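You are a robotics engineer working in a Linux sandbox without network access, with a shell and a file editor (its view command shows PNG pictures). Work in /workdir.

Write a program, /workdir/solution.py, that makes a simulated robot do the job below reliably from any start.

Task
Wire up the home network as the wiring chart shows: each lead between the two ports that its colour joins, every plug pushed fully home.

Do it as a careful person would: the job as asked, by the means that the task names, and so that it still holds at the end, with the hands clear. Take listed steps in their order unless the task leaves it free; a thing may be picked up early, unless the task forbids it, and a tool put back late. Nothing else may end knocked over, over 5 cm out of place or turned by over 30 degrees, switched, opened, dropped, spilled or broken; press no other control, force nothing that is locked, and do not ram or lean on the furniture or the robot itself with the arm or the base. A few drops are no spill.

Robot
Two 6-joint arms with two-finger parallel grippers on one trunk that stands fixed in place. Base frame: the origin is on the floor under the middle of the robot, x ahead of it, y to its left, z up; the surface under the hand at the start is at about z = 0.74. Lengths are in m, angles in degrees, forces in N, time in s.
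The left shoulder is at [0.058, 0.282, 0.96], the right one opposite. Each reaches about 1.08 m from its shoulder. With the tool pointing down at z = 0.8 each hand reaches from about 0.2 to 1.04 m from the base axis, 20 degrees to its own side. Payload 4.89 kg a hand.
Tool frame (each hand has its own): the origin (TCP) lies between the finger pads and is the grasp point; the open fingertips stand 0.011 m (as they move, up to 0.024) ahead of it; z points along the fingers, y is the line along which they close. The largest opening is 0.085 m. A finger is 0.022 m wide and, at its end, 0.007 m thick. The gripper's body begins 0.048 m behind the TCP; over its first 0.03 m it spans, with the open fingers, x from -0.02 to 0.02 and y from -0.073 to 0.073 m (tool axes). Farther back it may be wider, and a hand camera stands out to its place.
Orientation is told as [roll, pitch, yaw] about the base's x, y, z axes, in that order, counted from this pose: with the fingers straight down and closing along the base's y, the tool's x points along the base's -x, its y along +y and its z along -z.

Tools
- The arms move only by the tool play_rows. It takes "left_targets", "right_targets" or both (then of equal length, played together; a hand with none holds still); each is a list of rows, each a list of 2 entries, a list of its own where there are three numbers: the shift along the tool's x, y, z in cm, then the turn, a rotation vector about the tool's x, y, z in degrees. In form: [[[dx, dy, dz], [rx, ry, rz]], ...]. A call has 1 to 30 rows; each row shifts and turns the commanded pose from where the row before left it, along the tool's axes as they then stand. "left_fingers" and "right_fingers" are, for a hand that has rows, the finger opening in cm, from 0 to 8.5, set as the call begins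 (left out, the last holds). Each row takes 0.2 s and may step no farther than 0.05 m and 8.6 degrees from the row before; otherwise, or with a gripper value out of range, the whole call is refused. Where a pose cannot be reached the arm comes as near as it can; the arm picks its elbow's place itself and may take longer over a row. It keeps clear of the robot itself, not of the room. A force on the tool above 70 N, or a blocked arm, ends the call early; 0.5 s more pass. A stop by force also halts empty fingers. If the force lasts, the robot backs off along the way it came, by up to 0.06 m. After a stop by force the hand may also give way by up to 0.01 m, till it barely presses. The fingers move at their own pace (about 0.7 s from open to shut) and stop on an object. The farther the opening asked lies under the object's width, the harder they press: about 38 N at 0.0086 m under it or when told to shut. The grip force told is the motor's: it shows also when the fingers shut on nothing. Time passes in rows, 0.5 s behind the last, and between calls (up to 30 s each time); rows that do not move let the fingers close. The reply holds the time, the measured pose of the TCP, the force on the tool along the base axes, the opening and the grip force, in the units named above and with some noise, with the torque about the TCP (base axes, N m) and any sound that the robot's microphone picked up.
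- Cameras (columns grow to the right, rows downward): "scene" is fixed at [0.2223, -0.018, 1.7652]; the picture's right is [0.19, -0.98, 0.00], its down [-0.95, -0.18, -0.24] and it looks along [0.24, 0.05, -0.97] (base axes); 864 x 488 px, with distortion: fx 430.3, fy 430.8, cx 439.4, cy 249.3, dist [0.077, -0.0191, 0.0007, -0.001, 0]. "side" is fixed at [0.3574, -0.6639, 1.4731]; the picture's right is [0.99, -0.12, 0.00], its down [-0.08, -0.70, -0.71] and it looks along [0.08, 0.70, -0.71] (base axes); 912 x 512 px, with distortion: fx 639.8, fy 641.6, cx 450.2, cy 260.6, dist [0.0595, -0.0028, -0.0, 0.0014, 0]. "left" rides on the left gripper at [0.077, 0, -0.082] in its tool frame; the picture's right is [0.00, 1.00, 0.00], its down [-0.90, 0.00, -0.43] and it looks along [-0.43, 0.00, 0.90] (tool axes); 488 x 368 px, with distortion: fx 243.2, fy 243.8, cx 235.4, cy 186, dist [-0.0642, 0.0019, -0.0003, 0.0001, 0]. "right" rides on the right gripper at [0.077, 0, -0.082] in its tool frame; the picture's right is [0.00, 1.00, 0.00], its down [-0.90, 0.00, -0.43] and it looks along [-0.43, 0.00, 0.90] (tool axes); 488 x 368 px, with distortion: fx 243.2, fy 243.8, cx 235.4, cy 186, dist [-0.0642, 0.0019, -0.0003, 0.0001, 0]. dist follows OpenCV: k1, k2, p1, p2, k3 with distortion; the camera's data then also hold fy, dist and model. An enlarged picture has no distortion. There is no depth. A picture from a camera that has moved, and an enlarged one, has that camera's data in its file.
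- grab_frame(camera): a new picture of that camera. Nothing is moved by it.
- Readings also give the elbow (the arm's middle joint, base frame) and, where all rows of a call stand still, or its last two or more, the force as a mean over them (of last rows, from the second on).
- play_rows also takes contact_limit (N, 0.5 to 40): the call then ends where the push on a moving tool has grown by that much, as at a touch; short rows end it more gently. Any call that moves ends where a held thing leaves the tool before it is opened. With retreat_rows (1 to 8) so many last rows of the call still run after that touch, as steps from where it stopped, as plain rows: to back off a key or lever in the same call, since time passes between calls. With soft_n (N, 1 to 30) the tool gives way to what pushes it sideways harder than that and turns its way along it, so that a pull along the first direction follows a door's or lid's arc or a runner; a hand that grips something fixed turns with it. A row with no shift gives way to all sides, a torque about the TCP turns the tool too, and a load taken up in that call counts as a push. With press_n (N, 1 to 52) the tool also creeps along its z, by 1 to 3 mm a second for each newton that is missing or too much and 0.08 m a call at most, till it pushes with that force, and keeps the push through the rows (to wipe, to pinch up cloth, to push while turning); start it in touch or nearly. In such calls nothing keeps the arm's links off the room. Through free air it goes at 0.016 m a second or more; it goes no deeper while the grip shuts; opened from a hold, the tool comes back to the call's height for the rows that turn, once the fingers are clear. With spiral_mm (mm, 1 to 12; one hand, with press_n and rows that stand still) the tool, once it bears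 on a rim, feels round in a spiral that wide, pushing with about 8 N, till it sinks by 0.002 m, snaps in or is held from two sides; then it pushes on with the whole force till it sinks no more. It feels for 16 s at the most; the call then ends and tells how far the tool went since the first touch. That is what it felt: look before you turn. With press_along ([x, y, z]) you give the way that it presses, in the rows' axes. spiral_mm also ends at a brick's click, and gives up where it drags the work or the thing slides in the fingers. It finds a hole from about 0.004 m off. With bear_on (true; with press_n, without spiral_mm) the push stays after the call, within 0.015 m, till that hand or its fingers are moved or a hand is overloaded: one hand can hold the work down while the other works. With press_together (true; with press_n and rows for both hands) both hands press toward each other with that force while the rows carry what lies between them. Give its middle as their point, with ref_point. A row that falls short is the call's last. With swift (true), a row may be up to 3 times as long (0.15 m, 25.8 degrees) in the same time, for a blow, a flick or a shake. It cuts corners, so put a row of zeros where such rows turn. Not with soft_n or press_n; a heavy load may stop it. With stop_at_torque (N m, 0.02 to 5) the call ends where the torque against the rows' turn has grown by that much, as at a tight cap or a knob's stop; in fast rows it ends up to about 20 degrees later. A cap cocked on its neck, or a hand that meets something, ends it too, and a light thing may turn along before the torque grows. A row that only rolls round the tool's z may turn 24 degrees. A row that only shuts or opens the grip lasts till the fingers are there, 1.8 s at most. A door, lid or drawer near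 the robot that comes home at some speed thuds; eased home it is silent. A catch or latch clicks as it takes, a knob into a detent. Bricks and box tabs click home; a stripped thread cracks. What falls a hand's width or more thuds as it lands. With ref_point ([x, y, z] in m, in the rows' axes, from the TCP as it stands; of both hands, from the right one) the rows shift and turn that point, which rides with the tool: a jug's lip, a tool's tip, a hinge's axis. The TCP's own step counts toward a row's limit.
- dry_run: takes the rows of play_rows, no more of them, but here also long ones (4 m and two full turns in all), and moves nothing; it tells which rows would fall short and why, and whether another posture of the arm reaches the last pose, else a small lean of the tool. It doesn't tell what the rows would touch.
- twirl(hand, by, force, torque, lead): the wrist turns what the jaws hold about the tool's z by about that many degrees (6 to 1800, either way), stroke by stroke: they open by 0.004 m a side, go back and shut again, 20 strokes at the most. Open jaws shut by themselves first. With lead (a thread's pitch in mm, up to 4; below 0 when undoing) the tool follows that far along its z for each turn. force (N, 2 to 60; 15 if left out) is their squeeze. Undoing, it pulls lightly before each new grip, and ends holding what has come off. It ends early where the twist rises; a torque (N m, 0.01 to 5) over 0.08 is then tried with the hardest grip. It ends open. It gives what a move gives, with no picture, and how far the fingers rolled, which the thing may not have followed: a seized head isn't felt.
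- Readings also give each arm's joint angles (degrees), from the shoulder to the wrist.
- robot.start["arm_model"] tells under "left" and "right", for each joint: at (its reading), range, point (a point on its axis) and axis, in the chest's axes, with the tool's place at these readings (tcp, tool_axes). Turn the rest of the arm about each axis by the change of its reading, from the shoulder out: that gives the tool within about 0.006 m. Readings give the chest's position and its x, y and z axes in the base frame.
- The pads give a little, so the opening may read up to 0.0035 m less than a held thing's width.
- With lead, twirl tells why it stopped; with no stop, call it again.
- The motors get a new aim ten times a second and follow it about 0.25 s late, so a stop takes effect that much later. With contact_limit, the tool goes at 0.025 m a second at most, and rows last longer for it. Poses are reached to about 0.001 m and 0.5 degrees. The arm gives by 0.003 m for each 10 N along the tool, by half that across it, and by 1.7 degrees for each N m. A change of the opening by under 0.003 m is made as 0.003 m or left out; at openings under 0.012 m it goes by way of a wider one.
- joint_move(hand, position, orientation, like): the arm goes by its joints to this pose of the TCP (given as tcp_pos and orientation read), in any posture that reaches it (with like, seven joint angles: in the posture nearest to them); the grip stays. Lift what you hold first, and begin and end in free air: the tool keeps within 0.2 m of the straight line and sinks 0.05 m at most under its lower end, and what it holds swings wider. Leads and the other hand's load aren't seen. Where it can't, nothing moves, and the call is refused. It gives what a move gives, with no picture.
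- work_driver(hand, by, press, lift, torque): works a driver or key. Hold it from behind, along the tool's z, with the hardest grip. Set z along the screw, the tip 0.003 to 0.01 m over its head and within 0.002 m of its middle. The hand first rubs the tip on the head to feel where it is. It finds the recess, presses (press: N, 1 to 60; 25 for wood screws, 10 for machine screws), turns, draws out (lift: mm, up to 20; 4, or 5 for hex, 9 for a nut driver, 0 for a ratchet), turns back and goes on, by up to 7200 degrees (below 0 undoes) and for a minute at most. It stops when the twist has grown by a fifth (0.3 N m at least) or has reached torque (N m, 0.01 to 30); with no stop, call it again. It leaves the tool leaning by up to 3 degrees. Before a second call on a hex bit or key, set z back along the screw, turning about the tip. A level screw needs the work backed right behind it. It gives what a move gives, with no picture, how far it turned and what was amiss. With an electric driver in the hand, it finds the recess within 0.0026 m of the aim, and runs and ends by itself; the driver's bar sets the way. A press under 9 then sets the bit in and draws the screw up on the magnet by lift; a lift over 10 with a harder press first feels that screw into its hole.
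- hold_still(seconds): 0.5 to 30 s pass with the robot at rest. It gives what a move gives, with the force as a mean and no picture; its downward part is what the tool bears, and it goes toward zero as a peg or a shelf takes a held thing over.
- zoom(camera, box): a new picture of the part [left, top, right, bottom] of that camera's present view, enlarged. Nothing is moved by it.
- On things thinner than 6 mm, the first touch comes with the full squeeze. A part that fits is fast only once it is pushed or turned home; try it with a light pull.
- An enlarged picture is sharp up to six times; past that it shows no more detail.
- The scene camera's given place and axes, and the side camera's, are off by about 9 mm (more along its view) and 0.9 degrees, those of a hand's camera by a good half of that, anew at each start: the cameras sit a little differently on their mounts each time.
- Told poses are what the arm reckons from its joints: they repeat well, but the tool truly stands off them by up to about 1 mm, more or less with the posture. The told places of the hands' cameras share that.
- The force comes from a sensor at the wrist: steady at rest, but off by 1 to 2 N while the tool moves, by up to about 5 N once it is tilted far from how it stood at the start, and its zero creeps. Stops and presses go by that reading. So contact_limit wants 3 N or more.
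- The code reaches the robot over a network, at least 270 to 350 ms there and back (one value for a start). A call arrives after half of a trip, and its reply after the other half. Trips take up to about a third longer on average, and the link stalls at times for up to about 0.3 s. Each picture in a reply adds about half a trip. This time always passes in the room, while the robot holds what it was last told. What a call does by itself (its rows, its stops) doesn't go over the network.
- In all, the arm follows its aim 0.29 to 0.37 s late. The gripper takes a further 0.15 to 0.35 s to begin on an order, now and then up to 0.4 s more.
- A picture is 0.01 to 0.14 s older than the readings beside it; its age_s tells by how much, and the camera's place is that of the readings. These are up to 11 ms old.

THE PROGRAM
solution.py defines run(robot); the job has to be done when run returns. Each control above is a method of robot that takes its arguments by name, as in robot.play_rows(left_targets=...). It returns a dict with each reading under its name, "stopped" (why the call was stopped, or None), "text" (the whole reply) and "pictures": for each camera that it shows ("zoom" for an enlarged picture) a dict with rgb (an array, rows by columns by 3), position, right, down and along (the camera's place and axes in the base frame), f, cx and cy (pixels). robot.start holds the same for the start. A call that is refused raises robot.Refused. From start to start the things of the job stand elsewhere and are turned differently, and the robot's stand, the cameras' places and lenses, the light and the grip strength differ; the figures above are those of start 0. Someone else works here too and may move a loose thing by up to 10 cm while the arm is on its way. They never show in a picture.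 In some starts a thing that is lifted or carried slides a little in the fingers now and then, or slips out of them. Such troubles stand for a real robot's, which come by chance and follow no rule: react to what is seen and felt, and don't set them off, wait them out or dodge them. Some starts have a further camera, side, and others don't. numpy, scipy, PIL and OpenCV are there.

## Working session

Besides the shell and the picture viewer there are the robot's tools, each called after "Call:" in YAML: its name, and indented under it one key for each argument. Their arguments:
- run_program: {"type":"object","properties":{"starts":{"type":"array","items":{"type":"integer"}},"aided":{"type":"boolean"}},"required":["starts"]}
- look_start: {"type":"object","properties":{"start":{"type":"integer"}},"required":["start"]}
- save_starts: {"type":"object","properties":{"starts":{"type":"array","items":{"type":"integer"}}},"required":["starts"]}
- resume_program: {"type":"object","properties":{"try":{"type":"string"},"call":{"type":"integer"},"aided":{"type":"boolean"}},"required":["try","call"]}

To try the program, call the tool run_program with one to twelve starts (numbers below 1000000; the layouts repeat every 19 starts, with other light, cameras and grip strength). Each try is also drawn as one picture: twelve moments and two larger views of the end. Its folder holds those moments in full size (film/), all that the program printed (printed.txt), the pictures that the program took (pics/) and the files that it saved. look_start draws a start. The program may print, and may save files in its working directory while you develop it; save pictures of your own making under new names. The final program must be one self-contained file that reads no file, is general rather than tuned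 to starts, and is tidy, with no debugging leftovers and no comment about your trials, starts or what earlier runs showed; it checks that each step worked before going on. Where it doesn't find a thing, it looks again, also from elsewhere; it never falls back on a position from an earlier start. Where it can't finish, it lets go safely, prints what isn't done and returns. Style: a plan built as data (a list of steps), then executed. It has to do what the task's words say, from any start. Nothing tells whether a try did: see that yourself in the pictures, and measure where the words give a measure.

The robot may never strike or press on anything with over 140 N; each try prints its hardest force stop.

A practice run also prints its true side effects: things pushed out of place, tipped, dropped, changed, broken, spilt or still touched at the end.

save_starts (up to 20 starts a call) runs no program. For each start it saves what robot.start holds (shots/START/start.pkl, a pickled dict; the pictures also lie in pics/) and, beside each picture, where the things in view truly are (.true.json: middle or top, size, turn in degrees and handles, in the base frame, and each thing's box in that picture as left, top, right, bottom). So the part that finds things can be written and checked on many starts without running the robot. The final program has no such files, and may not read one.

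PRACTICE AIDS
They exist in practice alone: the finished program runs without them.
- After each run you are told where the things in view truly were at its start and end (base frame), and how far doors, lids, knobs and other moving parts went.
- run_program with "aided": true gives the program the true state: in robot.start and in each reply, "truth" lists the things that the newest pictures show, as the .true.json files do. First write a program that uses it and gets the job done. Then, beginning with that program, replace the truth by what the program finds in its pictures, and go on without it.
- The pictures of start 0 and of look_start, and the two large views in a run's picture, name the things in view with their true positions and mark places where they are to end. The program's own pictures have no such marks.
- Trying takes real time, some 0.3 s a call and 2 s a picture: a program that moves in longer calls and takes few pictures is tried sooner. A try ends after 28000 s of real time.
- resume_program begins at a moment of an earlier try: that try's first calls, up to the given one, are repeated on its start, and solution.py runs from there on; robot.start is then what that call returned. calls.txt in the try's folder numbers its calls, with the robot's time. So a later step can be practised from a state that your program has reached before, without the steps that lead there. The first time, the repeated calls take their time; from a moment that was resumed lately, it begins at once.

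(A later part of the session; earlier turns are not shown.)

Call:
run_program:
  starts: [27,31,32,35,36,37,30,34,19,20,23,25]
  aided: false

```text
start 27: the program ran to its end; ended at 1033 s after 470 calls; force stops 0; side effects: none; picture: runs/016_start27/film.png
truly, at the start (base frame, m): black lead middle [0.521, 0.223, 0.743]; black plug middle [0.477, 0.358, 0.746], turned 10.0 degrees; black plug middle [0.517, 0.365, 0.746], turned 10.0 degrees; red lead middle [0.475, 0.051, 0.743]; red plug middle [0.413, -0.076, 0.746], turned 162.0 degrees; red plug middle [0.452, -0.088, 0.746], turned 163.0 degrees; white lead middle [0.362, 0.211, 0.742]; white plug middle [0.396, 0.348, 0.745], turned -22.0 degrees; white plug middle [0.433, 0.334, 0.746], turned -22.0 degrees; blue lead middle [0.607, 0.067, 0.742]; blue plug middle [0.543, -0.055, 0.746], turned 152.0 degrees; blue plug middle [0.578, -0.075, 0.746], turned 152.0 degrees; yellow lead middle [0.621, 0.24, 0.744]; yellow plug middle [0.582, 0.372, 0.746], turned 18.0 degrees; yellow plug middle [0.62, 0.384, 0.746], turned 18.0 degrees; folded red t-shirt middle [0.494, 0.611, 0.792], turned -90.0 degrees
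truly, at the end (base frame, m): black lead middle [0.528, 0.289, 0.759]; black plug middle [0.644, 0.251, 0.786], turned -92.0 degrees; black plug middle [0.645, 0.377, 0.786], turned -90.0 degrees; red lead middle [0.527, 0.173, 0.762]; red plug middle [0.645, 0.205, 0.786], turned -90.0 degrees; red plug middle [0.645, 0.085, 0.786], turned -91.0 degrees; white lead middle [0.558, 0.014, 0.777]; white plug middle [0.644, 0.16, 0.786], turned -89.0 degrees; white plug middle [0.645, -0.12, 0.786], turned -90.0 degrees; blue lead middle [0.557, 0.195, 0.765]; blue plug middle [0.646, 0.333, 0.786], turned -90.0 degrees; blue plug middle [0.646, 0.042, 0.786], turned -91.0 degrees; yellow lead middle [0.57, -0.037, 0.771]; yellow plug middle [0.646, -0.002, 0.786], turned -90.0 degrees; yellow plug middle [0.646, -0.162, 0.786], turned -90.0 degrees
All five leads are wired as the chart shows.

start 31: the program ran to its end; ended at 1184 s after 520 calls; force stops 0; side effects: none; picture: runs/016_start31/film.png
truly, at the start (base frame, m): black lead middle [0.426, 0.162, 0.743]; black plug middle [0.427, 0.304, 0.746], turned -9.0 degrees; black plug middle [0.466, 0.297, 0.746], turned -11.0 degrees; red lead middle [0.304, -0.022, 0.742]; red plug middle [0.277, -0.16, 0.746], turned 177.0 degrees; red plug middle [0.317, -0.162, 0.746], turned 177.0 degrees; white lead middle [0.268, 0.11, 0.742]; white plug middle [0.323, 0.24, 0.745], turned -31.0 degrees; white plug middle [0.358, 0.22, 0.746], turned -31.0 degrees; blue lead middle [0.478, -0.03, 0.743]; blue plug middle [0.539, -0.159, 0.746], turned -148.0 degrees; blue plug middle [0.572, -0.138, 0.746], turned -145.0 degrees; yellow lead middle [0.56, 0.22, 0.742]; yellow plug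 middle [0.528, 0.355, 0.746], turned 15.0 degrees; yellow plug middle [0.566, 0.365, 0.746], turned 15.0 degrees; wiring chart middle [0.841, 0.072, 0.948], turned -89.0 degrees
truly, at the end (base frame, m): black lead middle [0.494, 0.218, 0.761]; black plug middle [0.595, 0.2, 0.786], turned -90.0 degrees; black plug middle [0.595, 0.327, 0.786], turned -89.0 degrees; red lead middle [0.466, 0.091, 0.764]; red plug middle [0.595, 0.155, 0.786], turned -90.0 degrees; red plug middle [0.595, 0.035, 0.786], turned -90.0 degrees; white lead middle [0.518, -0.04, 0.767]; white plug middle [0.594, 0.109, 0.786], turned -88.0 degrees; white plug middle [0.595, -0.17, 0.786], turned -90.0 degrees; blue lead middle [0.503, 0.123, 0.764]; blue plug middle [0.596, 0.283, 0.785], turned -90.0 degrees; blue plug middle [0.596, -0.008, 0.786], turned -90.0 degrees; yellow lead middle [0.499, -0.089, 0.768]; yellow plug middle [0.596, -0.052, 0.786], turned -91.0 degrees; yellow plug middle [0.596, -0.212, 0.786], turned -91.0 degrees
All five leads are wired as the chart shows.

start 32: the program ran to its end; ended at 1528 s after 661 calls; force stops 0; side effects: none; picture: runs/016_start32/film.png
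truly, at the start (base frame, m): black lead middle [0.423, 0.074, 0.742]; black plug middle [0.362, 0.201, 0.746], turned 17.0 degrees; black plug middle [0.4, 0.213, 0.746], turned 17.0 degrees; red lead middle [0.34, -0.066, 0.743]; red plug middle [0.276, -0.191, 0.746], turned 163.0 degrees; red plug middle [0.314, -0.206, 0.746], turned 161.0 degrees; white lead middle [0.308, 0.008, 0.743]; white plug middle [0.272, 0.144, 0.745], turned 7.0 degrees; white plug middle [0.31, 0.15, 0.746], turned 6.0 degrees; blue lead middle [0.505, -0.151, 0.742]; blue plug middle [0.464, -0.282, 0.746], turned 157.0 degrees; blue plug middle [0.501, -0.297, 0.746], turned 157.0 degrees; yellow lead middle [0.529, 0.087, 0.742]; yellow plug middle [0.506, 0.228, 0.746], turned 1.0 degrees; yellow plug middle [0.546, 0.229, 0.746], turned 1.0 degrees; main board middle [0.473, -0.475, 0.769], turned -90.0 degrees
truly, at the end (base frame, m): black lead middle [0.419, 0.159, 0.761]; black plug middle [0.545, 0.1, 0.786], turned -90.0 degrees; black plug middle [0.545, 0.227, 0.786], turned -90.0 degrees; red lead middle [0.418, 0.003, 0.761]; red plug middle [0.545, 0.055, 0.786], turned -90.0 degrees; red plug middle [0.545, -0.065, 0.786], turned -91.0 degrees; white lead middle [0.424, -0.123, 0.762]; white plug middle [0.544, 0.01, 0.786], turned -90.0 degrees; white plug middle [0.544, -0.269, 0.786], turned -91.0 degrees; blue lead middle [0.48, 0.052, 0.773]; blue plug middle [0.546, 0.183, 0.786], turned -90.0 degrees; blue plug middle [0.546, -0.107, 0.786], turned -91.0 degrees; yellow lead middle [0.446, -0.195, 0.766]; yellow plug middle [0.546, -0.152, 0.786], turned -89.0 degrees; yellow plug middle [0.546, -0.311, 0.786], turned 89.0 degrees
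connect blue, router WAN: the fingers came down on something
All five leads are wired as the chart shows.

start 35: the program ran to its end; ended at 1299 s after 549 calls; force stops 0; side effects: none; picture: runs/016_start35/film.png
truly, at the start (base frame, m): black lead middle [0.469, 0.032, 0.744]; black plug middle [0.491, 0.175, 0.746], turned -18.0 degrees; black plug middle [0.528, 0.156, 0.746], turned -10.0 degrees; red lead middle [0.345, -0.168, 0.742]; red plug middle [0.388, -0.303, 0.746], turned -154.0 degrees; red plug middle [0.424, -0.285, 0.746], turned -154.0 degrees; white lead middle [0.415, 0.1, 0.742]; white plug middle [0.362, 0.23, 0.745], turned 14.0 degrees; white plug middle [0.4, 0.241, 0.746], turned 12.0 degrees; blue lead middle [0.509, -0.089, 0.745]; blue plug middle [0.584, -0.209, 0.746], turned -144.0 degrees; blue plug middle [0.615, -0.186, 0.747], turned -142.0 degrees; yellow lead middle [0.566, 0.001, 0.744]; yellow plug middle [0.583, 0.142, 0.746], turned -13.0 degrees; yellow plug middle [0.622, 0.134, 0.746], turned -13.0 degrees; main board middle [0.573, -0.475, 0.769], turned -90.0 degrees
truly, at the end (base frame, m): black lead middle [0.523, 0.15, 0.76]; black plug middle [0.645, 0.1, 0.786], turned -90.0 degrees; black plug middle [0.645, 0.227, 0.786], turned -90.0 degrees; red lead middle [0.516, -0.008, 0.765]; red plug middle [0.645, 0.055, 0.786], turned -90.0 degrees; red plug middle [0.645, -0.065, 0.786], turned -90.0 degrees; white lead middle [0.563, -0.136, 0.773]; white plug middle [0.644, 0.01, 0.786], turned -88.0 degrees; white plug middle [0.645, -0.27, 0.786], turned -90.0 degrees; blue lead middle [0.557, 0.039, 0.767]; blue plug middle [0.646, 0.183, 0.786], turned -90.0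 degrees; blue plug middle [0.646, -0.108, 0.786], turned -90.0 degrees; yellow lead middle [0.54, -0.205, 0.768]; yellow plug middle [0.646, -0.152, 0.786], turned -89.0 degrees; yellow plug middle [0.647, -0.312, 0.786], turned -90.0 degrees
All five leads are wired as the chart shows.

start 36: the program ran to its end; ended at 1382 s after 567 calls; force stops 0; side effects: none; picture: runs/016_start36/film.png
truly, at the start (base frame, m): black lead middle [0.477, 0.193, 0.744]; black plug middle [0.402, 0.312, 0.746], turned 21.0 degrees; black plug middle [0.44, 0.33, 0.746], turned 26.0 degrees; red lead middle [0.322, -0.035, 0.742]; red plug middle [0.3, -0.174, 0.746], turned 179.0 degrees; red plug middle [0.34, -0.175, 0.746], turned 179.0 degrees; white lead middle [0.252, 0.217, 0.739]; white plug middle [0.299, 0.35, 0.745], turned -28.0 degrees; white plug middle [0.334, 0.332, 0.746], turned -28.0 degrees; blue lead middle [0.561, 0.028, 0.742]; blue plug middle [0.513, -0.107, 0.746], turned 169.0 degrees; blue plug middle [0.552, -0.115, 0.746], turned 169.0 degrees; yellow lead middle [0.5, 0.228, 0.743]; yellow plug middle [0.555, 0.359, 0.746], turned -30.0 degrees; yellow plug middle [0.59, 0.339, 0.746], turned -31.0 degrees; folded red t-shirt middle [0.444, 0.561, 0.792], turned -90.0 degrees
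truly, at the end (base frame, m): black lead middle [0.554, 0.166, 0.778]; black plug middle [0.595, 0.2, 0.786], turned -89.0 degrees; black plug middle [0.595, 0.327, 0.786], turned -89.0 degrees; red lead middle [0.466, 0.091, 0.765]; red plug middle [0.595, 0.155, 0.786], turned -89.0 degrees; red plug middle [0.595, 0.035, 0.786], turned -90.0 degrees; white lead middle [0.516, -0.036, 0.766]; white plug middle [0.594, 0.109, 0.786], turned -87.0 degrees; white plug middle [0.595, -0.17, 0.786], turned -90.0 degrees; blue lead middle [0.531, 0.135, 0.768]; blue plug middle [0.596, -0.008, 0.786], turned -90.0 degrees; blue plug middle [0.596, 0.283, 0.786], turned -89.0 degrees; yellow lead middle [0.544, -0.053, 0.775]; yellow plug middle [0.596, -0.211, 0.786], turned -92.0 degrees; yellow plug middle [0.596, -0.052, 0.786], turned -91.0 degrees
All five leads are wired as the chart shows.

start 37: the program ran to its end; ended at 1606 s after 707 calls; force stops 0; side effects: none; picture: runs/016_start37/film.png
truly, at the start (base frame, m): black lead middle [0.468, 0.174, 0.744]; black plug middle [0.376, 0.282, 0.746], turned 32.0 degrees; black plug middle [0.41, 0.303, 0.746], turned 32.0 degrees; red lead middle [0.234, -0.029, 0.742]; red plug middle [0.259, -0.167, 0.746], turned -162.0 degrees; red plug middle [0.298, -0.156, 0.746], turned -160.0 degrees; white lead middle [0.286, 0.107, 0.742]; white plug middle [0.291, 0.248, 0.745], turned -11.0 degrees; white plug middle [0.33, 0.24, 0.746], turned -11.0 degrees; blue lead middle [0.474, 0.026, 0.742]; blue plug middle [0.442, -0.114, 0.746], turned 175.0 degrees; blue plug middle [0.482, -0.118, 0.746], turned 175.0 degrees; yellow lead middle [0.53, 0.124, 0.745]; yellow plug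 middle [0.499, 0.252, 0.746], turned 23.0 degrees; yellow plug middle [0.535, 0.269, 0.746], turned 24.0 degrees; wiring chart middle [0.791, 0.071, 0.948], turned -89.0 degrees
truly, at the end (base frame, m): black lead middle [0.423, 0.271, 0.758]; black plug middle [0.545, 0.2, 0.786], turned -90.0 degrees; black plug middle [0.545, 0.327, 0.786], turned -89.0 degrees; red lead middle [0.416, 0.091, 0.762]; red plug middle [0.545, 0.155, 0.786], turned -90.0 degrees; red plug middle [0.545, 0.035, 0.786], turned -90.0 degrees; white lead middle [0.46, -0.04, 0.768]; white plug middle [0.544, 0.11, 0.786], turned -88.0 degrees; white plug middle [0.545, -0.17, 0.786], turned -90.0 degrees; blue lead middle [0.428, 0.139, 0.765]; blue plug middle [0.546, -0.008, 0.786], turned -90.0 degrees; blue plug middle [0.546, 0.283, 0.786], turned -90.0 degrees; yellow lead middle [0.485, -0.087, 0.773]; yellow plug middle [0.546, -0.052, 0.786], turned -90.0 degrees; yellow plug middle [0.546, -0.212, 0.786], turned -90.0 degrees
connect blue, router WAN: the fingers came down on something
connect blue, router WAN: the fingers came down on something
connect blue, router WAN: the fingers came down on something
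connect blue, router WAN: the plug is not in yet
connect blue, router WAN: the plug is not in yet
connect blue, router WAN: the plug is not in yet
connect blue, router WAN: the plug is not in yet
connect blue, router WAN: the plug is not in yet
All five leads are wired as the chart shows.

start 30: the program ran to its end; ended at 1374 s after 565 calls; force stops 0; side effects: none; picture: runs/016_start30/film.png
truly, at the start (base frame, m): black lead middle [0.57, 0.132, 0.742]; black plug middle [0.574, 0.273, 0.746], turned -10.0 degrees; black plug middle [0.613, 0.266, 0.746], turned -10.0 degrees; red lead middle [0.432, -0.071, 0.742]; red plug middle [0.38, -0.203, 0.746], turned 167.0 degrees; red plug middle [0.419, -0.212, 0.746], turned 167.0 degrees; white lead middle [0.367, 0.208, 0.742]; white plug middle [0.354, 0.349, 0.745], turned -3.0 degrees; white plug middle [0.394, 0.347, 0.746], turned -3.0 degrees; blue lead middle [0.63, -0.079, 0.742]; blue plug middle [0.601, -0.209, 0.746], turned 158.0 degrees; blue plug middle [0.638, -0.224, 0.746], turned 158.0 degrees; yellow lead middle [0.461, 0.225, 0.742]; yellow plug middle [0.505, 0.361, 0.746], turned -26.0 degrees; yellow plug middle [0.541, 0.344, 0.746], turned -26.0 degrees; folded red t-shirt middle [0.494, 0.561, 0.792], turned -90.0 degrees
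truly, at the end (base frame, m): black lead middle [0.566, 0.206, 0.759]; black plug middle [0.645, 0.2, 0.786], turned -90.0 degrees; black plug middle [0.645, 0.327, 0.786], turned -89.0 degrees; red lead middle [0.516, 0.089, 0.763]; red plug middle [0.645, 0.155, 0.786], turned -90.0 degrees; red plug middle [0.645, 0.035, 0.786], turned -90.0 degrees; white lead middle [0.526, -0.03, 0.764]; white plug middle [0.644, 0.11, 0.787], turned -90.0 degrees; white plug middle [0.645, -0.17, 0.786], turned -91.0 degrees; blue lead middle [0.568, 0.136, 0.768]; blue plug middle [0.646, -0.008, 0.786], turned -90.0 degrees; blue plug middle [0.646, 0.283, 0.786], turned -90.0 degrees; yellow lead middle [0.526, -0.128, 0.758]; yellow plug middle [0.646, -0.212, 0.786], turned -90.0 degrees; yellow plug middle [0.646, -0.052, 0.786], turned -90.0 degrees
All five leads are wired as the chart shows.

start 34: the program ran to its end; ended at 1200 s after 508 calls; force stops 0; side effects: none; picture: runs/016_start34/film.png
truly, at the start (base frame, m): black lead middle [0.586, 0.134, 0.742]; black plug middle [0.581, 0.275, 0.746], turned -6.0 degrees; black plug middle [0.621, 0.271, 0.746], turned -6.0 degrees; red lead middle [0.369, 0.016, 0.742]; red plug middle [0.384, -0.125, 0.746], turned -166.0 degrees; red plug middle [0.423, -0.114, 0.746], turned -166.0 degrees; white lead middle [0.392, 0.174, 0.744]; white plug middle [0.409, 0.314, 0.745], turned -14.0 degrees; white plug middle [0.447, 0.304, 0.746], turned -13.0 degrees; blue lead middle [0.638, 0.023, 0.742]; blue plug middle [0.617, -0.119, 0.746], turned 180.0 degrees; blue plug middle [0.657, -0.119, 0.746], turned 180.0 degrees; yellow lead middle [0.606, 0.224, 0.744]; yellow plug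 middle [0.573, 0.362, 0.746], turned 2.0 degrees; yellow plug middle [0.613, 0.364, 0.746], turned 2.0 degrees; spacer middle [0.448, -0.291, 0.746], turned 90.0 degrees
truly, at the end (base frame, m): black lead middle [0.6, 0.214, 0.762]; black plug middle [0.695, 0.2, 0.786], turned -90.0 degrees; black plug middle [0.695, 0.327, 0.786], turned -90.0 degrees; red lead middle [0.566, 0.092, 0.764]; red plug middle [0.695, 0.155, 0.786], turned -90.0 degrees; red plug middle [0.695, 0.035, 0.786], turned -90.0 degrees; white lead middle [0.614, -0.037, 0.77]; white plug middle [0.694, 0.109, 0.786], turned -88.0 degrees; white plug middle [0.695, -0.17, 0.786], turned -91.0 degrees; blue lead middle [0.616, 0.139, 0.766]; blue plug middle [0.696, 0.283, 0.786], turned -89.0 degrees; blue plug middle [0.696, -0.008, 0.786], turned -91.0 degrees; yellow lead middle [0.586, -0.092, 0.763]; yellow plug middle [0.696, -0.212, 0.786], turned -90.0 degrees; yellow plug middle [0.696, -0.052, 0.786], turned -89.0 degrees
All five leads are wired as the chart shows.

start 19: the program ran to its end; ended at 1367 s after 569 calls; force stops 0; side effects: none; picture: runs/016_start19/film.png
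truly, at the start (base frame, m): black lead middle [0.382, 0.101, 0.742]; black plug middle [0.42, 0.237, 0.746], turned -24.0 degrees; black plug middle [0.456, 0.221, 0.746], turned -24.0 degrees; red lead middle [0.402, -0.049, 0.744]; red plug middle [0.347, -0.18, 0.746], turned 163.0 degrees; red plug middle [0.383, -0.187, 0.746], turned 170.0 degrees; white lead middle [0.273, 0.115, 0.742]; white plug middle [0.302, 0.253, 0.745], turned -20.0 degrees; white plug middle [0.34, 0.239, 0.746], turned -20.0 degrees; blue lead middle [0.454, -0.152, 0.742]; blue plug middle [0.518, -0.28, 0.746], turned -146.0 degrees; blue plug middle [0.551, -0.256, 0.746], turned -146.0 degrees; yellow lead middle [0.568, 0.095, 0.742]; yellow plug middle [0.561, 0.234, 0.746], turned 4.0 degrees; yellow plug middle [0.601, 0.236, 0.746], turned 4.0 degrees; folded red t-shirt middle [0.444, 0.511, 0.792], turned -90.0 degrees
truly, at the end (base frame, m): black lead middle [0.468, 0.212, 0.762]; black plug middle [0.595, 0.15, 0.786], turned -90.0 degrees; black plug middle [0.595, 0.277, 0.786], turned -90.0 degrees; red lead middle [0.467, 0.039, 0.762]; red plug middle [0.595, 0.105, 0.786], turned -90.0 degrees; red plug middle [0.595, -0.015, 0.786], turned -91.0 degrees; white lead middle [0.528, -0.091, 0.772]; white plug middle [0.594, 0.06, 0.786], turned -88.0 degrees; white plug middle [0.594, -0.22, 0.786], turned -90.0 degrees; blue lead middle [0.52, 0.089, 0.765]; blue plug middle [0.596, -0.058, 0.786], turned -91.0 degrees; blue plug middle [0.596, 0.233, 0.786], turned -90.0 degrees; yellow lead middle [0.494, -0.153, 0.767]; yellow plug middle [0.596, -0.102, 0.786], turned -89.0 degrees; yellow plug middle [0.596, -0.262, 0.786], turned -91.0 degrees
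connect red, router POWER: the fingers came down on something
connect white, drive POWER: the fingers came down on something
All five leads are wired as the chart shows.

start 20: the program ran to its end; ended at 1340 s after 543 calls; force stops 0; side effects: none; picture: runs/016_start20/film.png
truly, at the start (base frame, m): black lead middle [0.48, 0.158, 0.743]; black plug middle [0.463, 0.298, 0.746], turned 4.0 degrees; black plug middle [0.504, 0.297, 0.746], turned -2.0 degrees; red lead middle [0.312, -0.026, 0.742]; red plug middle [0.339, -0.165, 0.746], turned -161.0 degrees; red plug middle [0.377, -0.151, 0.746], turned -161.0 degrees; white lead middle [0.353, 0.173, 0.742]; white plug middle [0.382, 0.311, 0.745], turned -20.0 degrees; white plug middle [0.419, 0.298, 0.746], turned -20.0 degrees; blue lead middle [0.494, -0.092, 0.742]; blue plug middle [0.49, -0.235, 0.746], turned -173.0 degrees; blue plug middle [0.529, -0.23, 0.746], turned -173.0 degrees; yellow lead middle [0.53, 0.161, 0.744]; yellow plug middle [0.606, 0.284, 0.746], turned -37.0 degrees; yellow plug middle [0.639, 0.251, 0.746], turned -43.0 degrees; folded red t-shirt middle [0.494, 0.511, 0.792], turned -90.0 degrees
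truly, at the end (base frame, m): black lead middle [0.606, 0.126, 0.767]; black plug middle [0.645, 0.15, 0.786], turned -89.0 degrees; black plug middle [0.645, 0.277, 0.786], turned -89.0 degrees; red lead middle [0.516, 0.042, 0.765]; red plug middle [0.645, 0.105, 0.786], turned -90.0 degrees; red plug middle [0.645, -0.015, 0.786], turned -91.0 degrees; white lead middle [0.562, -0.086, 0.774]; white plug middle [0.644, 0.059, 0.786], turned -89.0 degrees; white plug middle [0.645, -0.22, 0.786], turned -90.0 degrees; blue lead middle [0.551, 0.086, 0.764]; blue plug middle [0.646, 0.233, 0.786], turned -90.0 degrees; blue plug middle [0.646, -0.058, 0.786], turned -90.0 degrees; yellow lead middle [0.593, -0.096, 0.774]; yellow plug middle [0.646, -0.102, 0.786], turned -91.0 degrees; yellow plug middle [0.646, -0.262, 0.786], turned 89.0 degrees
connect white, drive POWER: the fingers came down on something
All five leads are wired as the chart shows.

start 23: the program ran to its end; ended at 1065 s after 452 calls; force stops 0; side effects: none; picture: runs/016_start23/film.png
truly, at the start (base frame, m): black lead middle [0.397, 0.149, 0.742]; black plug middle [0.425, 0.288, 0.746], turned -19.0 degrees; black plug middle [0.462, 0.275, 0.746], turned -19.0 degrees; red lead middle [0.374, -0.025, 0.744]; red plug middle [0.338, -0.161, 0.746], turned 174.0 degrees; red plug middle [0.377, -0.166, 0.746], turned 174.0 degrees; white lead middle [0.328, 0.163, 0.742]; white plug middle [0.339, 0.304, 0.745], turned -13.0 degrees; white plug middle [0.378, 0.296, 0.746], turned -13.0 degrees; blue lead middle [0.523, -0.143, 0.742]; blue plug middle [0.431, -0.252, 0.746], turned 148.0 degrees; blue plug middle [0.464, -0.273, 0.746], turned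 148.0 degrees; yellow lead middle [0.538, 0.049, 0.742]; yellow plug middle [0.502, 0.178, 0.746], turned 23.0 degrees; yellow plug middle [0.538, 0.194, 0.746], turned 23.0 degrees; main board middle [0.523, -0.425, 0.769], turned -90.0 degrees
truly, at the end (base frame, m): black lead middle [0.496, 0.164, 0.768]; black plug middle [0.595, 0.15, 0.786], turned -90.0 degrees; black plug middle [0.595, 0.277, 0.786], turned -90.0 degrees; red lead middle [0.466, 0.041, 0.761]; red plug middle [0.595, 0.105, 0.786], turned -90.0 degrees; red plug middle [0.595, -0.015, 0.786], turned -90.0 degrees; white lead middle [0.51, -0.085, 0.775]; white plug middle [0.594, 0.06, 0.786], turned -88.0 degrees; white plug middle [0.595, -0.22, 0.786], turned -90.0 degrees; blue lead middle [0.492, 0.088, 0.761]; blue plug middle [0.596, 0.233, 0.786], turned -90.0 degrees; blue plug middle [0.596, -0.058, 0.786], turned -91.0 degrees; yellow lead middle [0.531, -0.142, 0.768]; yellow plug middle [0.596, -0.262, 0.786], turned 90.0 degrees; yellow plug middle [0.596, -0.102, 0.786], turned -90.0 degrees
All five leads are wired as the chart shows.

start 25: the program ran to its end; ended at 1235 s after 512 calls; force stops 0; side effects: none; picture: runs/016_start25/film.png
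truly, at the start (base frame, m): black lead middle [0.453, 0.135, 0.742]; black plug middle [0.448, 0.276, 0.746], turned -6.0 degrees; black plug middle [0.487, 0.272, 0.746], turned -6.0 degrees; red lead middle [0.318, -0.142, 0.742]; red plug middle [0.361, -0.276, 0.746], turned -154.0 degrees; red plug middle [0.397, -0.259, 0.746], turned -154.0 degrees; white lead middle [0.348, 0.108, 0.742]; white plug middle [0.339, 0.248, 0.745], turned -5.0 degrees; white plug middle [0.379, 0.246, 0.746], turned -5.0 degrees; blue lead middle [0.552, -0.003, 0.742]; blue plug middle [0.533, -0.146, 0.746], turned 179.0 degrees; blue plug middle [0.573, -0.143, 0.746], turned -180.0 degrees; yellow lead middle [0.58, 0.173, 0.743]; yellow plug middle [0.556, 0.313, 0.746], turned 1.0 degrees; yellow plug middle [0.596, 0.316, 0.746], turned 3.0 degrees; folded red t-shirt middle [0.494, 0.511, 0.792], turned -90.0 degrees
truly, at the end (base frame, m): black lead middle [0.516, 0.215, 0.762]; black plug middle [0.644, 0.15, 0.785], turned -90.0 degrees; black plug middle [0.645, 0.277, 0.786], turned -90.0 degrees; red lead middle [0.515, 0.042, 0.765]; red plug middle [0.645, 0.105, 0.786], turned -90.0 degrees; red plug middle [0.645, -0.015, 0.786], turned -90.0 degrees; white lead middle [0.525, -0.086, 0.765]; white plug middle [0.644, 0.06, 0.786], turned -89.0 degrees; white plug middle [0.645, -0.22, 0.786], turned -91.0 degrees; blue lead middle [0.554, 0.111, 0.769]; blue plug middle [0.646, -0.058, 0.786], turned -90.0 degrees; blue plug middle [0.646, 0.233, 0.786], turned -90.0 degrees; yellow lead middle [0.54, -0.156, 0.764]; yellow plug middle [0.646, -0.102, 0.786], turned -90.0 degrees; yellow plug middle [0.646, -0.262, 0.786], turned -90.0 degrees
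connect yellow, drive LAN: the fingertips did not meet the plug
All five leads are wired as the chart shows.
```

```bash
cd /workdir && ls && wc -l src/*.py && ls runs | tail -15 && cat dev/build.sh && cat dev/log.sh
```

```text
__pycache__
dev
pics
runs
shots
solution.py
src
src_011
src_012
src_014
start0
view
   61 src/10_head.py
  193 src/20_robot.py
  148 src/30_rack.py
  255 src/40_plugs.py
  432 src/50_hand.py
  361 src/60_job.py
 1450 total
014_start6
014_start8
015_start17
016_start19
016_start20
016_start23
016_start25
016_start27
016_start30
016_start31
016_start32
016_start34
016_start35
016_start36
016_start37
#!/bin/bash
cd /workdir; cat src/*.py "$@" > solution.py; python -m py_compile solution.py && echo built $(wc -l < solution.py)
#!/bin/bash
# compact view of a run's log
for d in "$@"; do echo "== $d"; grep -v -E 'loose_plugs|   port \[|calibrate_camera| start$' /workdir/runs/$d/out.txt | sed -E 's/  +/ /g; s/\[ /[/g; s/ c[0-9]+ p/ p/' | cut -c1-${W:-150}; done
```

```bash
cd /workdir && W=170 dev/log.sh 016_start32 | head -150
```

```text
== 016_start32
[102 p24] wiring_plan -> ((clear_ports yellow) (connect yellow router LAN 1) (connect yellow drive LAN) (clear_ports black) (connect black modem POWER) (connect black bat
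[111 p28] next_to_clear yellow -> (<blue lan [466.1 -279.4 746.4] [0. 0. -109.9] s0.98> 0.1270) 
[122 p30] examine left -> <blue lan [465.6 -280.2 745.9] [0.1 0. -112. ] s0.84> no truth
[136 p30] stop at [469.4 -279.7 775.8] [-0.5 0.6 0.7] w 0.0
[145 p30] drag_out left 0.1270 -> None 
[156 p34] next_to_clear yellow -> (<blue lan [502.2 -295.3 746.4] [0. 0. -109.9] s0.96> 0.0920) 
[168 p36] examine left -> <blue lan [503.1 -294.9 746.9] [86. -0. -111.5] s0.61> no truth
[181 p36] stop at [506.3 -295.6 776. ] [-0.2 0.1 0.1] w 0.0
[191 p36] drag_out left 0.0920 -> None 
[202 p40] next_to_clear yellow -> (None 0.0920) 
[218 p46] examine left -> <yellow lan [505.7 225.6 745.9] [-3.5 -0. 91.4] s0.93> no truth
[229 p46] stop at [510.2 225.1 776.4] [-0.4 0.5 0. ] w 0.0
[238 p46] drag_out left 0.0720 -> None 
[257 p52] examine left -> <yellow lan [475.2 224.7 745.9] [-2.8 -0. 99.3] s0.92> no truth
[270 p53] pick left -> <grip [14.52 -0. -19.41] p-0.4 roll0> w 0.0152 z 26.1 s1.00 no truth
[294 p54] measure_grip left -> (<grip [15.58 -0.97 -19.56] p-0.1 roll0> ) s0.87 moved [1.1 -1. -0.2] [0. 0.3 -0. ] no truth
[311 p54] push dy,dz [0.6 -0.8] [0.6 0. ] gap:force 13.1:0 9.9:3 6.6:5 4.7:11 0.9:13 -0.3:20 -0.3:32 -0.3:-6
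[317 p54] insert left router LAN 1 -> True 
[319 p55] plug_in_port left yellow router LAN 1 -> <yellow lan [545.4 -151.5 785.4] [0. -0. 0.2] s0.91> gap -0.8
[353 p61] examine right -> <yellow lan [459. 126.2 747.2] [-3.4 -0. 75. ] s0.93> no truth
[365 p62] pick right -> <grip [14.26 0. -20.77] p-0.0 roll0> w 0.0152 z 27.3 s0.89 no truth
[393 p63] measure_grip right -> (<grip [13.87 -2.05 -20.94] p0.2 roll0> ) s0.79 moved [-0.4 -2. -0.2] [0. 0.2 0. ] no truth
[409 p63] push dy,dz [0.5 -0.7] [0.7 0.3] gap:force 13.3:-0 9.4:2 6.3:4 4.7:10 1.4:12 -0.5:19 -0.5:32 -0.5:4
[415 p63] insert right drive LAN -> True 
[416 p64] plug_in_port right yellow drive LAN -> <yellow lan [544.4 -312.2 786.7] [-0. -0. -0.3] s0.83> gap -0.6
[428 p68] next_to_clear black -> (None 0.0920) 
[444 p74] examine right -> <black barrel [400.1 213.8 746.7] [3.1 0. 107.3] s0.71> no truth
[457 p75] pick right -> <grip [16.23 0. -19.58] p0.5 roll0> w 0.012 z 25.3 s0.95 no truth
[471 p76] measure_grip right -> (<grip [15.33 -0.83 -19.67] p0.4 roll0> ) s0.65 moved [-0.9 -0.8 -0.1] [0.1 -0. -0.4] no truth
[487 p76] push dy,dz [0.4 0. ] [0.2 0.4] gap:force 10.7:-0 8.2:3 6.3:8 4.5:13 0.6:13 0.5:23 0.3:34 0.8:8
[493 p76] insert right modem POWER -> True 
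[494 p77] plug_in_port right black modem POWER -> <black barrel [545.6 227.4 786.7] [0.1 -0. -0.3] s0.70> gap -0.6
[514 p83] examine right -> <black barrel [360.5 202.2 746.7] [1.8 0. 103. ] s0.73> no truth
[527 p84] pick right -> <grip [15.13 0. -18.43] p0.1 roll0> w 0.012 z 24.2 s0.95 no truth
[544 p85] measure_grip right -> (<grip [15.1 -0.04 -18.51] p0.3 roll0> ) s0.71 moved [-0. -0. -0.1] [0.1 0.1 -0.5] no truth
[560 p85] push dy,dz [0.5 -0.7] [0.2 0.4] gap:force 11.5:-1 8.3:3 6.5:9 4.9:14 0.8:14 0.1:23 0.1:34 0.1:7
[566 p85] insert right battery 12 V -> True 
[568 p86] plug_in_port right black battery 12 V -> <black barrel [546.4 100.7 786.7] [0. -0. -0.9] s0.67> gap -1.7
[579 p90] next_to_clear blue -> (None 0.0920) 
[596 p96] examine right -> <blue lan [458.2 -297.2 747.2] [3.5 0. -121.1] s0.83> no truth
[596 p96] crowded
[613 p97] stop at [488.1 -240.5 764.6] [0.8 -0.2 0.7] w 0.0127
[616 p97] cable width 0.0032 z 23.9
[631 p97] stop at [373.2 -167.9 859.2] [4.8 -1.2 -1.6] w 0.018
[636 p97] tug right blue <hold [485. -240.] away 71 len 0.063> [0.372 -0.167 0.783] [0. 0. 123.449] -> None 
[656 p103] examine right -> <blue lan [400.2 -243.9 747.2] [1.5 0. -106.2] s0.94> no truth
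[656 p103] crowded
[675 p104] cable width 0.0032 z 24.3
[691 p104] tug right blue <hold [417. -132.] away 84 len 0.113> [0.429 0.033 0.783] [0. 0. 83.972] -> None 
[711 p110] examine right -> <blue lan [421.2 -81.3 747.2] [3.9 -0. -108.6] s0.89> no truth
[711 p110] crowded
[719 p110] stop at [420.1 -78.7 777.1] [0.4 -0.2 1.1] w 0.0253
[720 p110] pick right <blue lan [421.2 -81.3 747.2] [3.9 -0. -108.6] s0.89> SETBACK the fingers came down on something
[720 p110] PRINT connect blue, router WAN: the fingers came down on something
[745 p116] examine right -> <blue lan [421.1 -81.3 747.2] [4.3 -0. -108.7] s0.90> no truth
[745 p116] crowded
[762 p117] stop at [433.9 -33.8 765.1] [0.9 -0.1 1.1] w 0.0132
[766 p117] cable width 0.0032 z 24.4
[778 p117] tug right blue <hold [434. -35.] away 80 len 0.048> [0.431 0.058 0.783] [0. 0. 85.865] -> None 
[798 p123] examine right -> <blue lan [454.4 -32.2 747.2] [4. 0. -101.] s0.95> no truth
[810 p124] pick right -> <grip [14.95 -0. -19.2 ] p-0.4 roll0> w 0.0147 z 25.8 s1.00 no truth
[824 p125] measure_grip right -> (<grip [14.79 -0.2 -19.59] p0.4 roll0> ) s0.78 moved [-0.2 -0.2 -0.4] [0.1 0.8 -0.5] no truth
[840 p125] push dy,dz [-0.4 -0.6] [0. 0.5] gap:force 12.9:-0 10.0:2 6.3:4 4.8:12 1.2:12 -0.2:19 -0.2:31 -0.2:1
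[846 p125] insert right router WAN -> True 
[848 p126] plug_in_port right blue router WAN -> <blue lan [544.8 -107.4 786.7] [-0. -0.1 -0.5] s0.85> gap -0.6
[867 p132] examine right -> <blue lan [394.2 -151.9 747.2] [0.6 0. -104.6] s0.82> no truth
[867 p132] crowded
[886 p133] cable width 0.0032 z 24.2
[898 p133] tug right blue <hold [404. -100.] away 90 len 0.053> [0.415 -0.007 0.783] [0. 0. 81.705] -> None 
[919 p139] examine right -> <blue lan [385.9 -75.1 747.2] [-0.6 0. -119.1] s0.92> no truth
[931 p140] pick right -> <grip [14.28 -0. -19.27] p-0.4 roll0> w 0.0147 z 25.8 s1.00 no truth
[952 p141] measure_grip right -> (<grip [14.08 0.27 -19.61] p0.2 roll0> ) s0.77 moved [-0.2 0.3 -0.3] [0.1 0.5 -0.6] no truth
[968 p141] push dy,dz [-0.4 -0.1] [-0.3 -0.1] gap:force 12.2:0 11.1:7 7.1:7 6.4:16 4.8:25 4.6:33 0.8:34 0.8:-5
[974 p141] insert right modem LAN -> True 
[976 p142] plug_in_port right blue modem LAN -> <blue lan [544.9 183.7 786.7] [-0. -0.1 -0.4] s0.89> gap -0.0
[987 p146] next_to_clear white -> (None 0.0920) 
[1016 p152] examine left -> <white barrel [309.7 149. 745.4] [2.3 0. 96.2] s0.91> no truth
[1016 p152] crowded
[1036 p153] cable width 0.0032 z 26.4
[1048 p153] tug left white <hold [316. 101.] away -85 len 0.048> [0.322 0.012 0.781] [0. 0. -84.733] -> None 
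[1069 p159] examine left -> <white barrel [319.7 67.4 745.4] [1.7 0. 106.1] s0.98> no truth
[1081 p160] pick left -> <grip [13.61 0. -19.97] p-0.6 roll0> w 0.012 z 26.3 s1.00 no truth
[1106 p161] measure_grip left -> (<grip [15.19 -0.14 -19.75] p-0.9 roll0> ) s0.71 moved [1.6 -0.1 0.2] [-0. -0.3 0.3] no truth
[1123 p161] push dy,dz [0.3 -0.3] [0.3 -0.1] gap:force 10.8:0 7.7:2 5.4:8 3.7:14 0.8:16 -0.2:24 -0.2:34 -0.3:0
[1129 p161] insert left drive POWER -> True 
[1149 p167] examine left -> <white usb [293.1 80.4 744.4] [1.2 -0. 103. ] s0.92> no truth
[1162 p168] pick left -> <grip [13.99 0. -19.54] p-2.0 roll0> w 0.0168 z 25.2 s1.00 no truth
[1181 p169] measure_grip left -> (<grip [14.91 -0.07 -19.17] p-2.9 roll0> ) s0.63 moved [0.9 -0.1 0.3] [0. -0.9 0.1] no truth
[1196 p169] push dy,dz [-0.3 -0.2] [0. -0.7] gap:force 10.7:0 7.7:3 5.4:10 3.2:12 0.2:16 0.2:26 0.2:4
[1202 p169] insert left battery USB -> True 
[1203 p170] plug_in_port left white battery USB -> <white usb [544.5 10.6 785.4] [-0. -0. 0.2] s0.92> gap -0.1
[1228 p171] plug_in_port right white drive POWER -> <white barrel [544.4 -269.3 786.7] [-0. -0. -0.9] s0.98> gap -0.5
[1240 p175] next_to_clear red -> (None 0.0920) 
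[1256 p181] examine right -> <red barrel [315.8 -208.2 746.7] [2.3 -0. -111. ] s0.95> no truth
[1256 p181] crowded
[1276 p182] cable width 0.0032 z 24.1
[1292 p182] tug right red <hold [355. -42.] away 93 len 0.173> [0.378 0.141 0.783] [0. 0. 79.877] -> None 
[1312 p188] examine right -> <red barrel [389.4 -89.4 746.7] [-0.3 -0. -102.7] s0.97> no truth
[1321 p188] stop at [389. -87.6 764.6] [0.3 0.3 0.6] w 0.0225
[1325 p189] pick right -> <grip [14.19 -0. -17.84] p-1.0 roll0> w 0.012 z 24.1 s1.00 no truth
[1340 p190] measure_grip right -> (<grip [14.17 -0.14 -17.94] p-0.9 roll0> ) s0.68 moved [-0. -0.1 -0.1] [-0. 0. 0.1] no truth
[1356 p190] push dy,dz [-0.9 0. ] [-0.2 0.4] gap:force 11.2:-0 7.7:2 5.6:6 2.1:9 -0.1:16 -0.1:25 -0.6:36 -0.5:4
[1362 p190] insert right router POWER -> True 
[1363 p191] plug_in_port right red router POWER -> <red barrel [544.2 -64.3 786.7] [-0. -0.1 -0.3] s0.99> gap 0.1
[1383 p197] examine right -> <red barrel [348.4 -100.8 746.7] [-2.4 -0. -119.3] s0.87> no truth
[1383 p197] crowded
[1402 p198] cable width 0.0032 z 24.3
[1416 p198] tug right red <hold [388. 9.] away 83 len 0.118> [0.424 0.133 0.783] [0. 0. 71.988] -> None 
[1436 p204] examine right -> <red barrel [347.3 -6.3 746.7] [0. -0. -99.8] s0.99> no truth
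[1448 p205] pick right -> <grip [14.53 -0. -17.74] p-0.5 roll0> w 0.012 z 23.9 s1.00 no truth
[1465 p206] measure_grip right -> (<grip [14.69 0.27 -17.74] p-0.6 roll0> ) s0.70 moved [0.2 0.3 -0. ] [-0. -0.1 -0.2] no truth
[1480 p206] push dy,dz [-0.4 0.2] [-0.2 -0.6] gap:force 11.1:-0 7.9:2 5.5:7 2.3:9 0.6:15 0.6:28 0.6:-2
[1485 p206] insert right battery 9 V -> True 
[1487 p207] plug_in_port right red battery 9 V -> <red barrel [544.4 55.4 786.7] [-0. -0.1 -0.3] s0.89> gap 0.2
[1490 p208] plug_in_port right black modem POWER -> <black barrel [545.8 227.2 786.7] [0. -0. 0.] s0.63> gap -0.8
[1493 p209] plug_in_port right blue modem LAN -> <blue lan [544.6 183.4 786.7] [0. -0.1 -0.1] s0.96> gap 0.3
[1495 p210] plug_in_port right black battery 12 V -> <black barrel [546.2 100.4 786.7] [0. -0. -0.] s0.64> gap -1.5
[1497 p211] plug_in_port right red battery 9 V -> <red barrel [544.1 55.2 786.7] [0. -0.1 -0.3] s0.87> gap 0.5
[1500 p212] plug_in_port right white battery USB -> <white usb [544.6 10.3 786.7] [-0. -0.1 0.3] s0.91> gap -0.1
[1502 p213] plug_in_port right red router POWER -> <red barrel [544.4 -64.5 786.7] [0. -0. -0.9] s0.99> gap -0.1
[1504 p214] plug_in_port right blue router WAN -> <blue lan [544.8 -107.4 786.7] [-0. -0.1 -1. ] s0.85> gap -0.6
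[1507 p215] plug_in_port right yellow router LAN 1 -> <yellow lan [545.2 -151.7 786.7] [-0. -0. 0.] s0.88> gap -1.1
[1509 p216] plug_in_port right white drive POWER -> <white barrel [544.4 -269.3 786.7] [-0. 0. -1.5] s1.00> gap -0.6
[1512 p217] plug_in_port right yellow drive LAN -> <yellow lan [544.3 -311.4 786.7] [-0. -0. -1.3] s0.86> gap -0.5
[1528 p217] PRINT All five leads are wired as the chart shows.
[1528 p217] END real 1960
```

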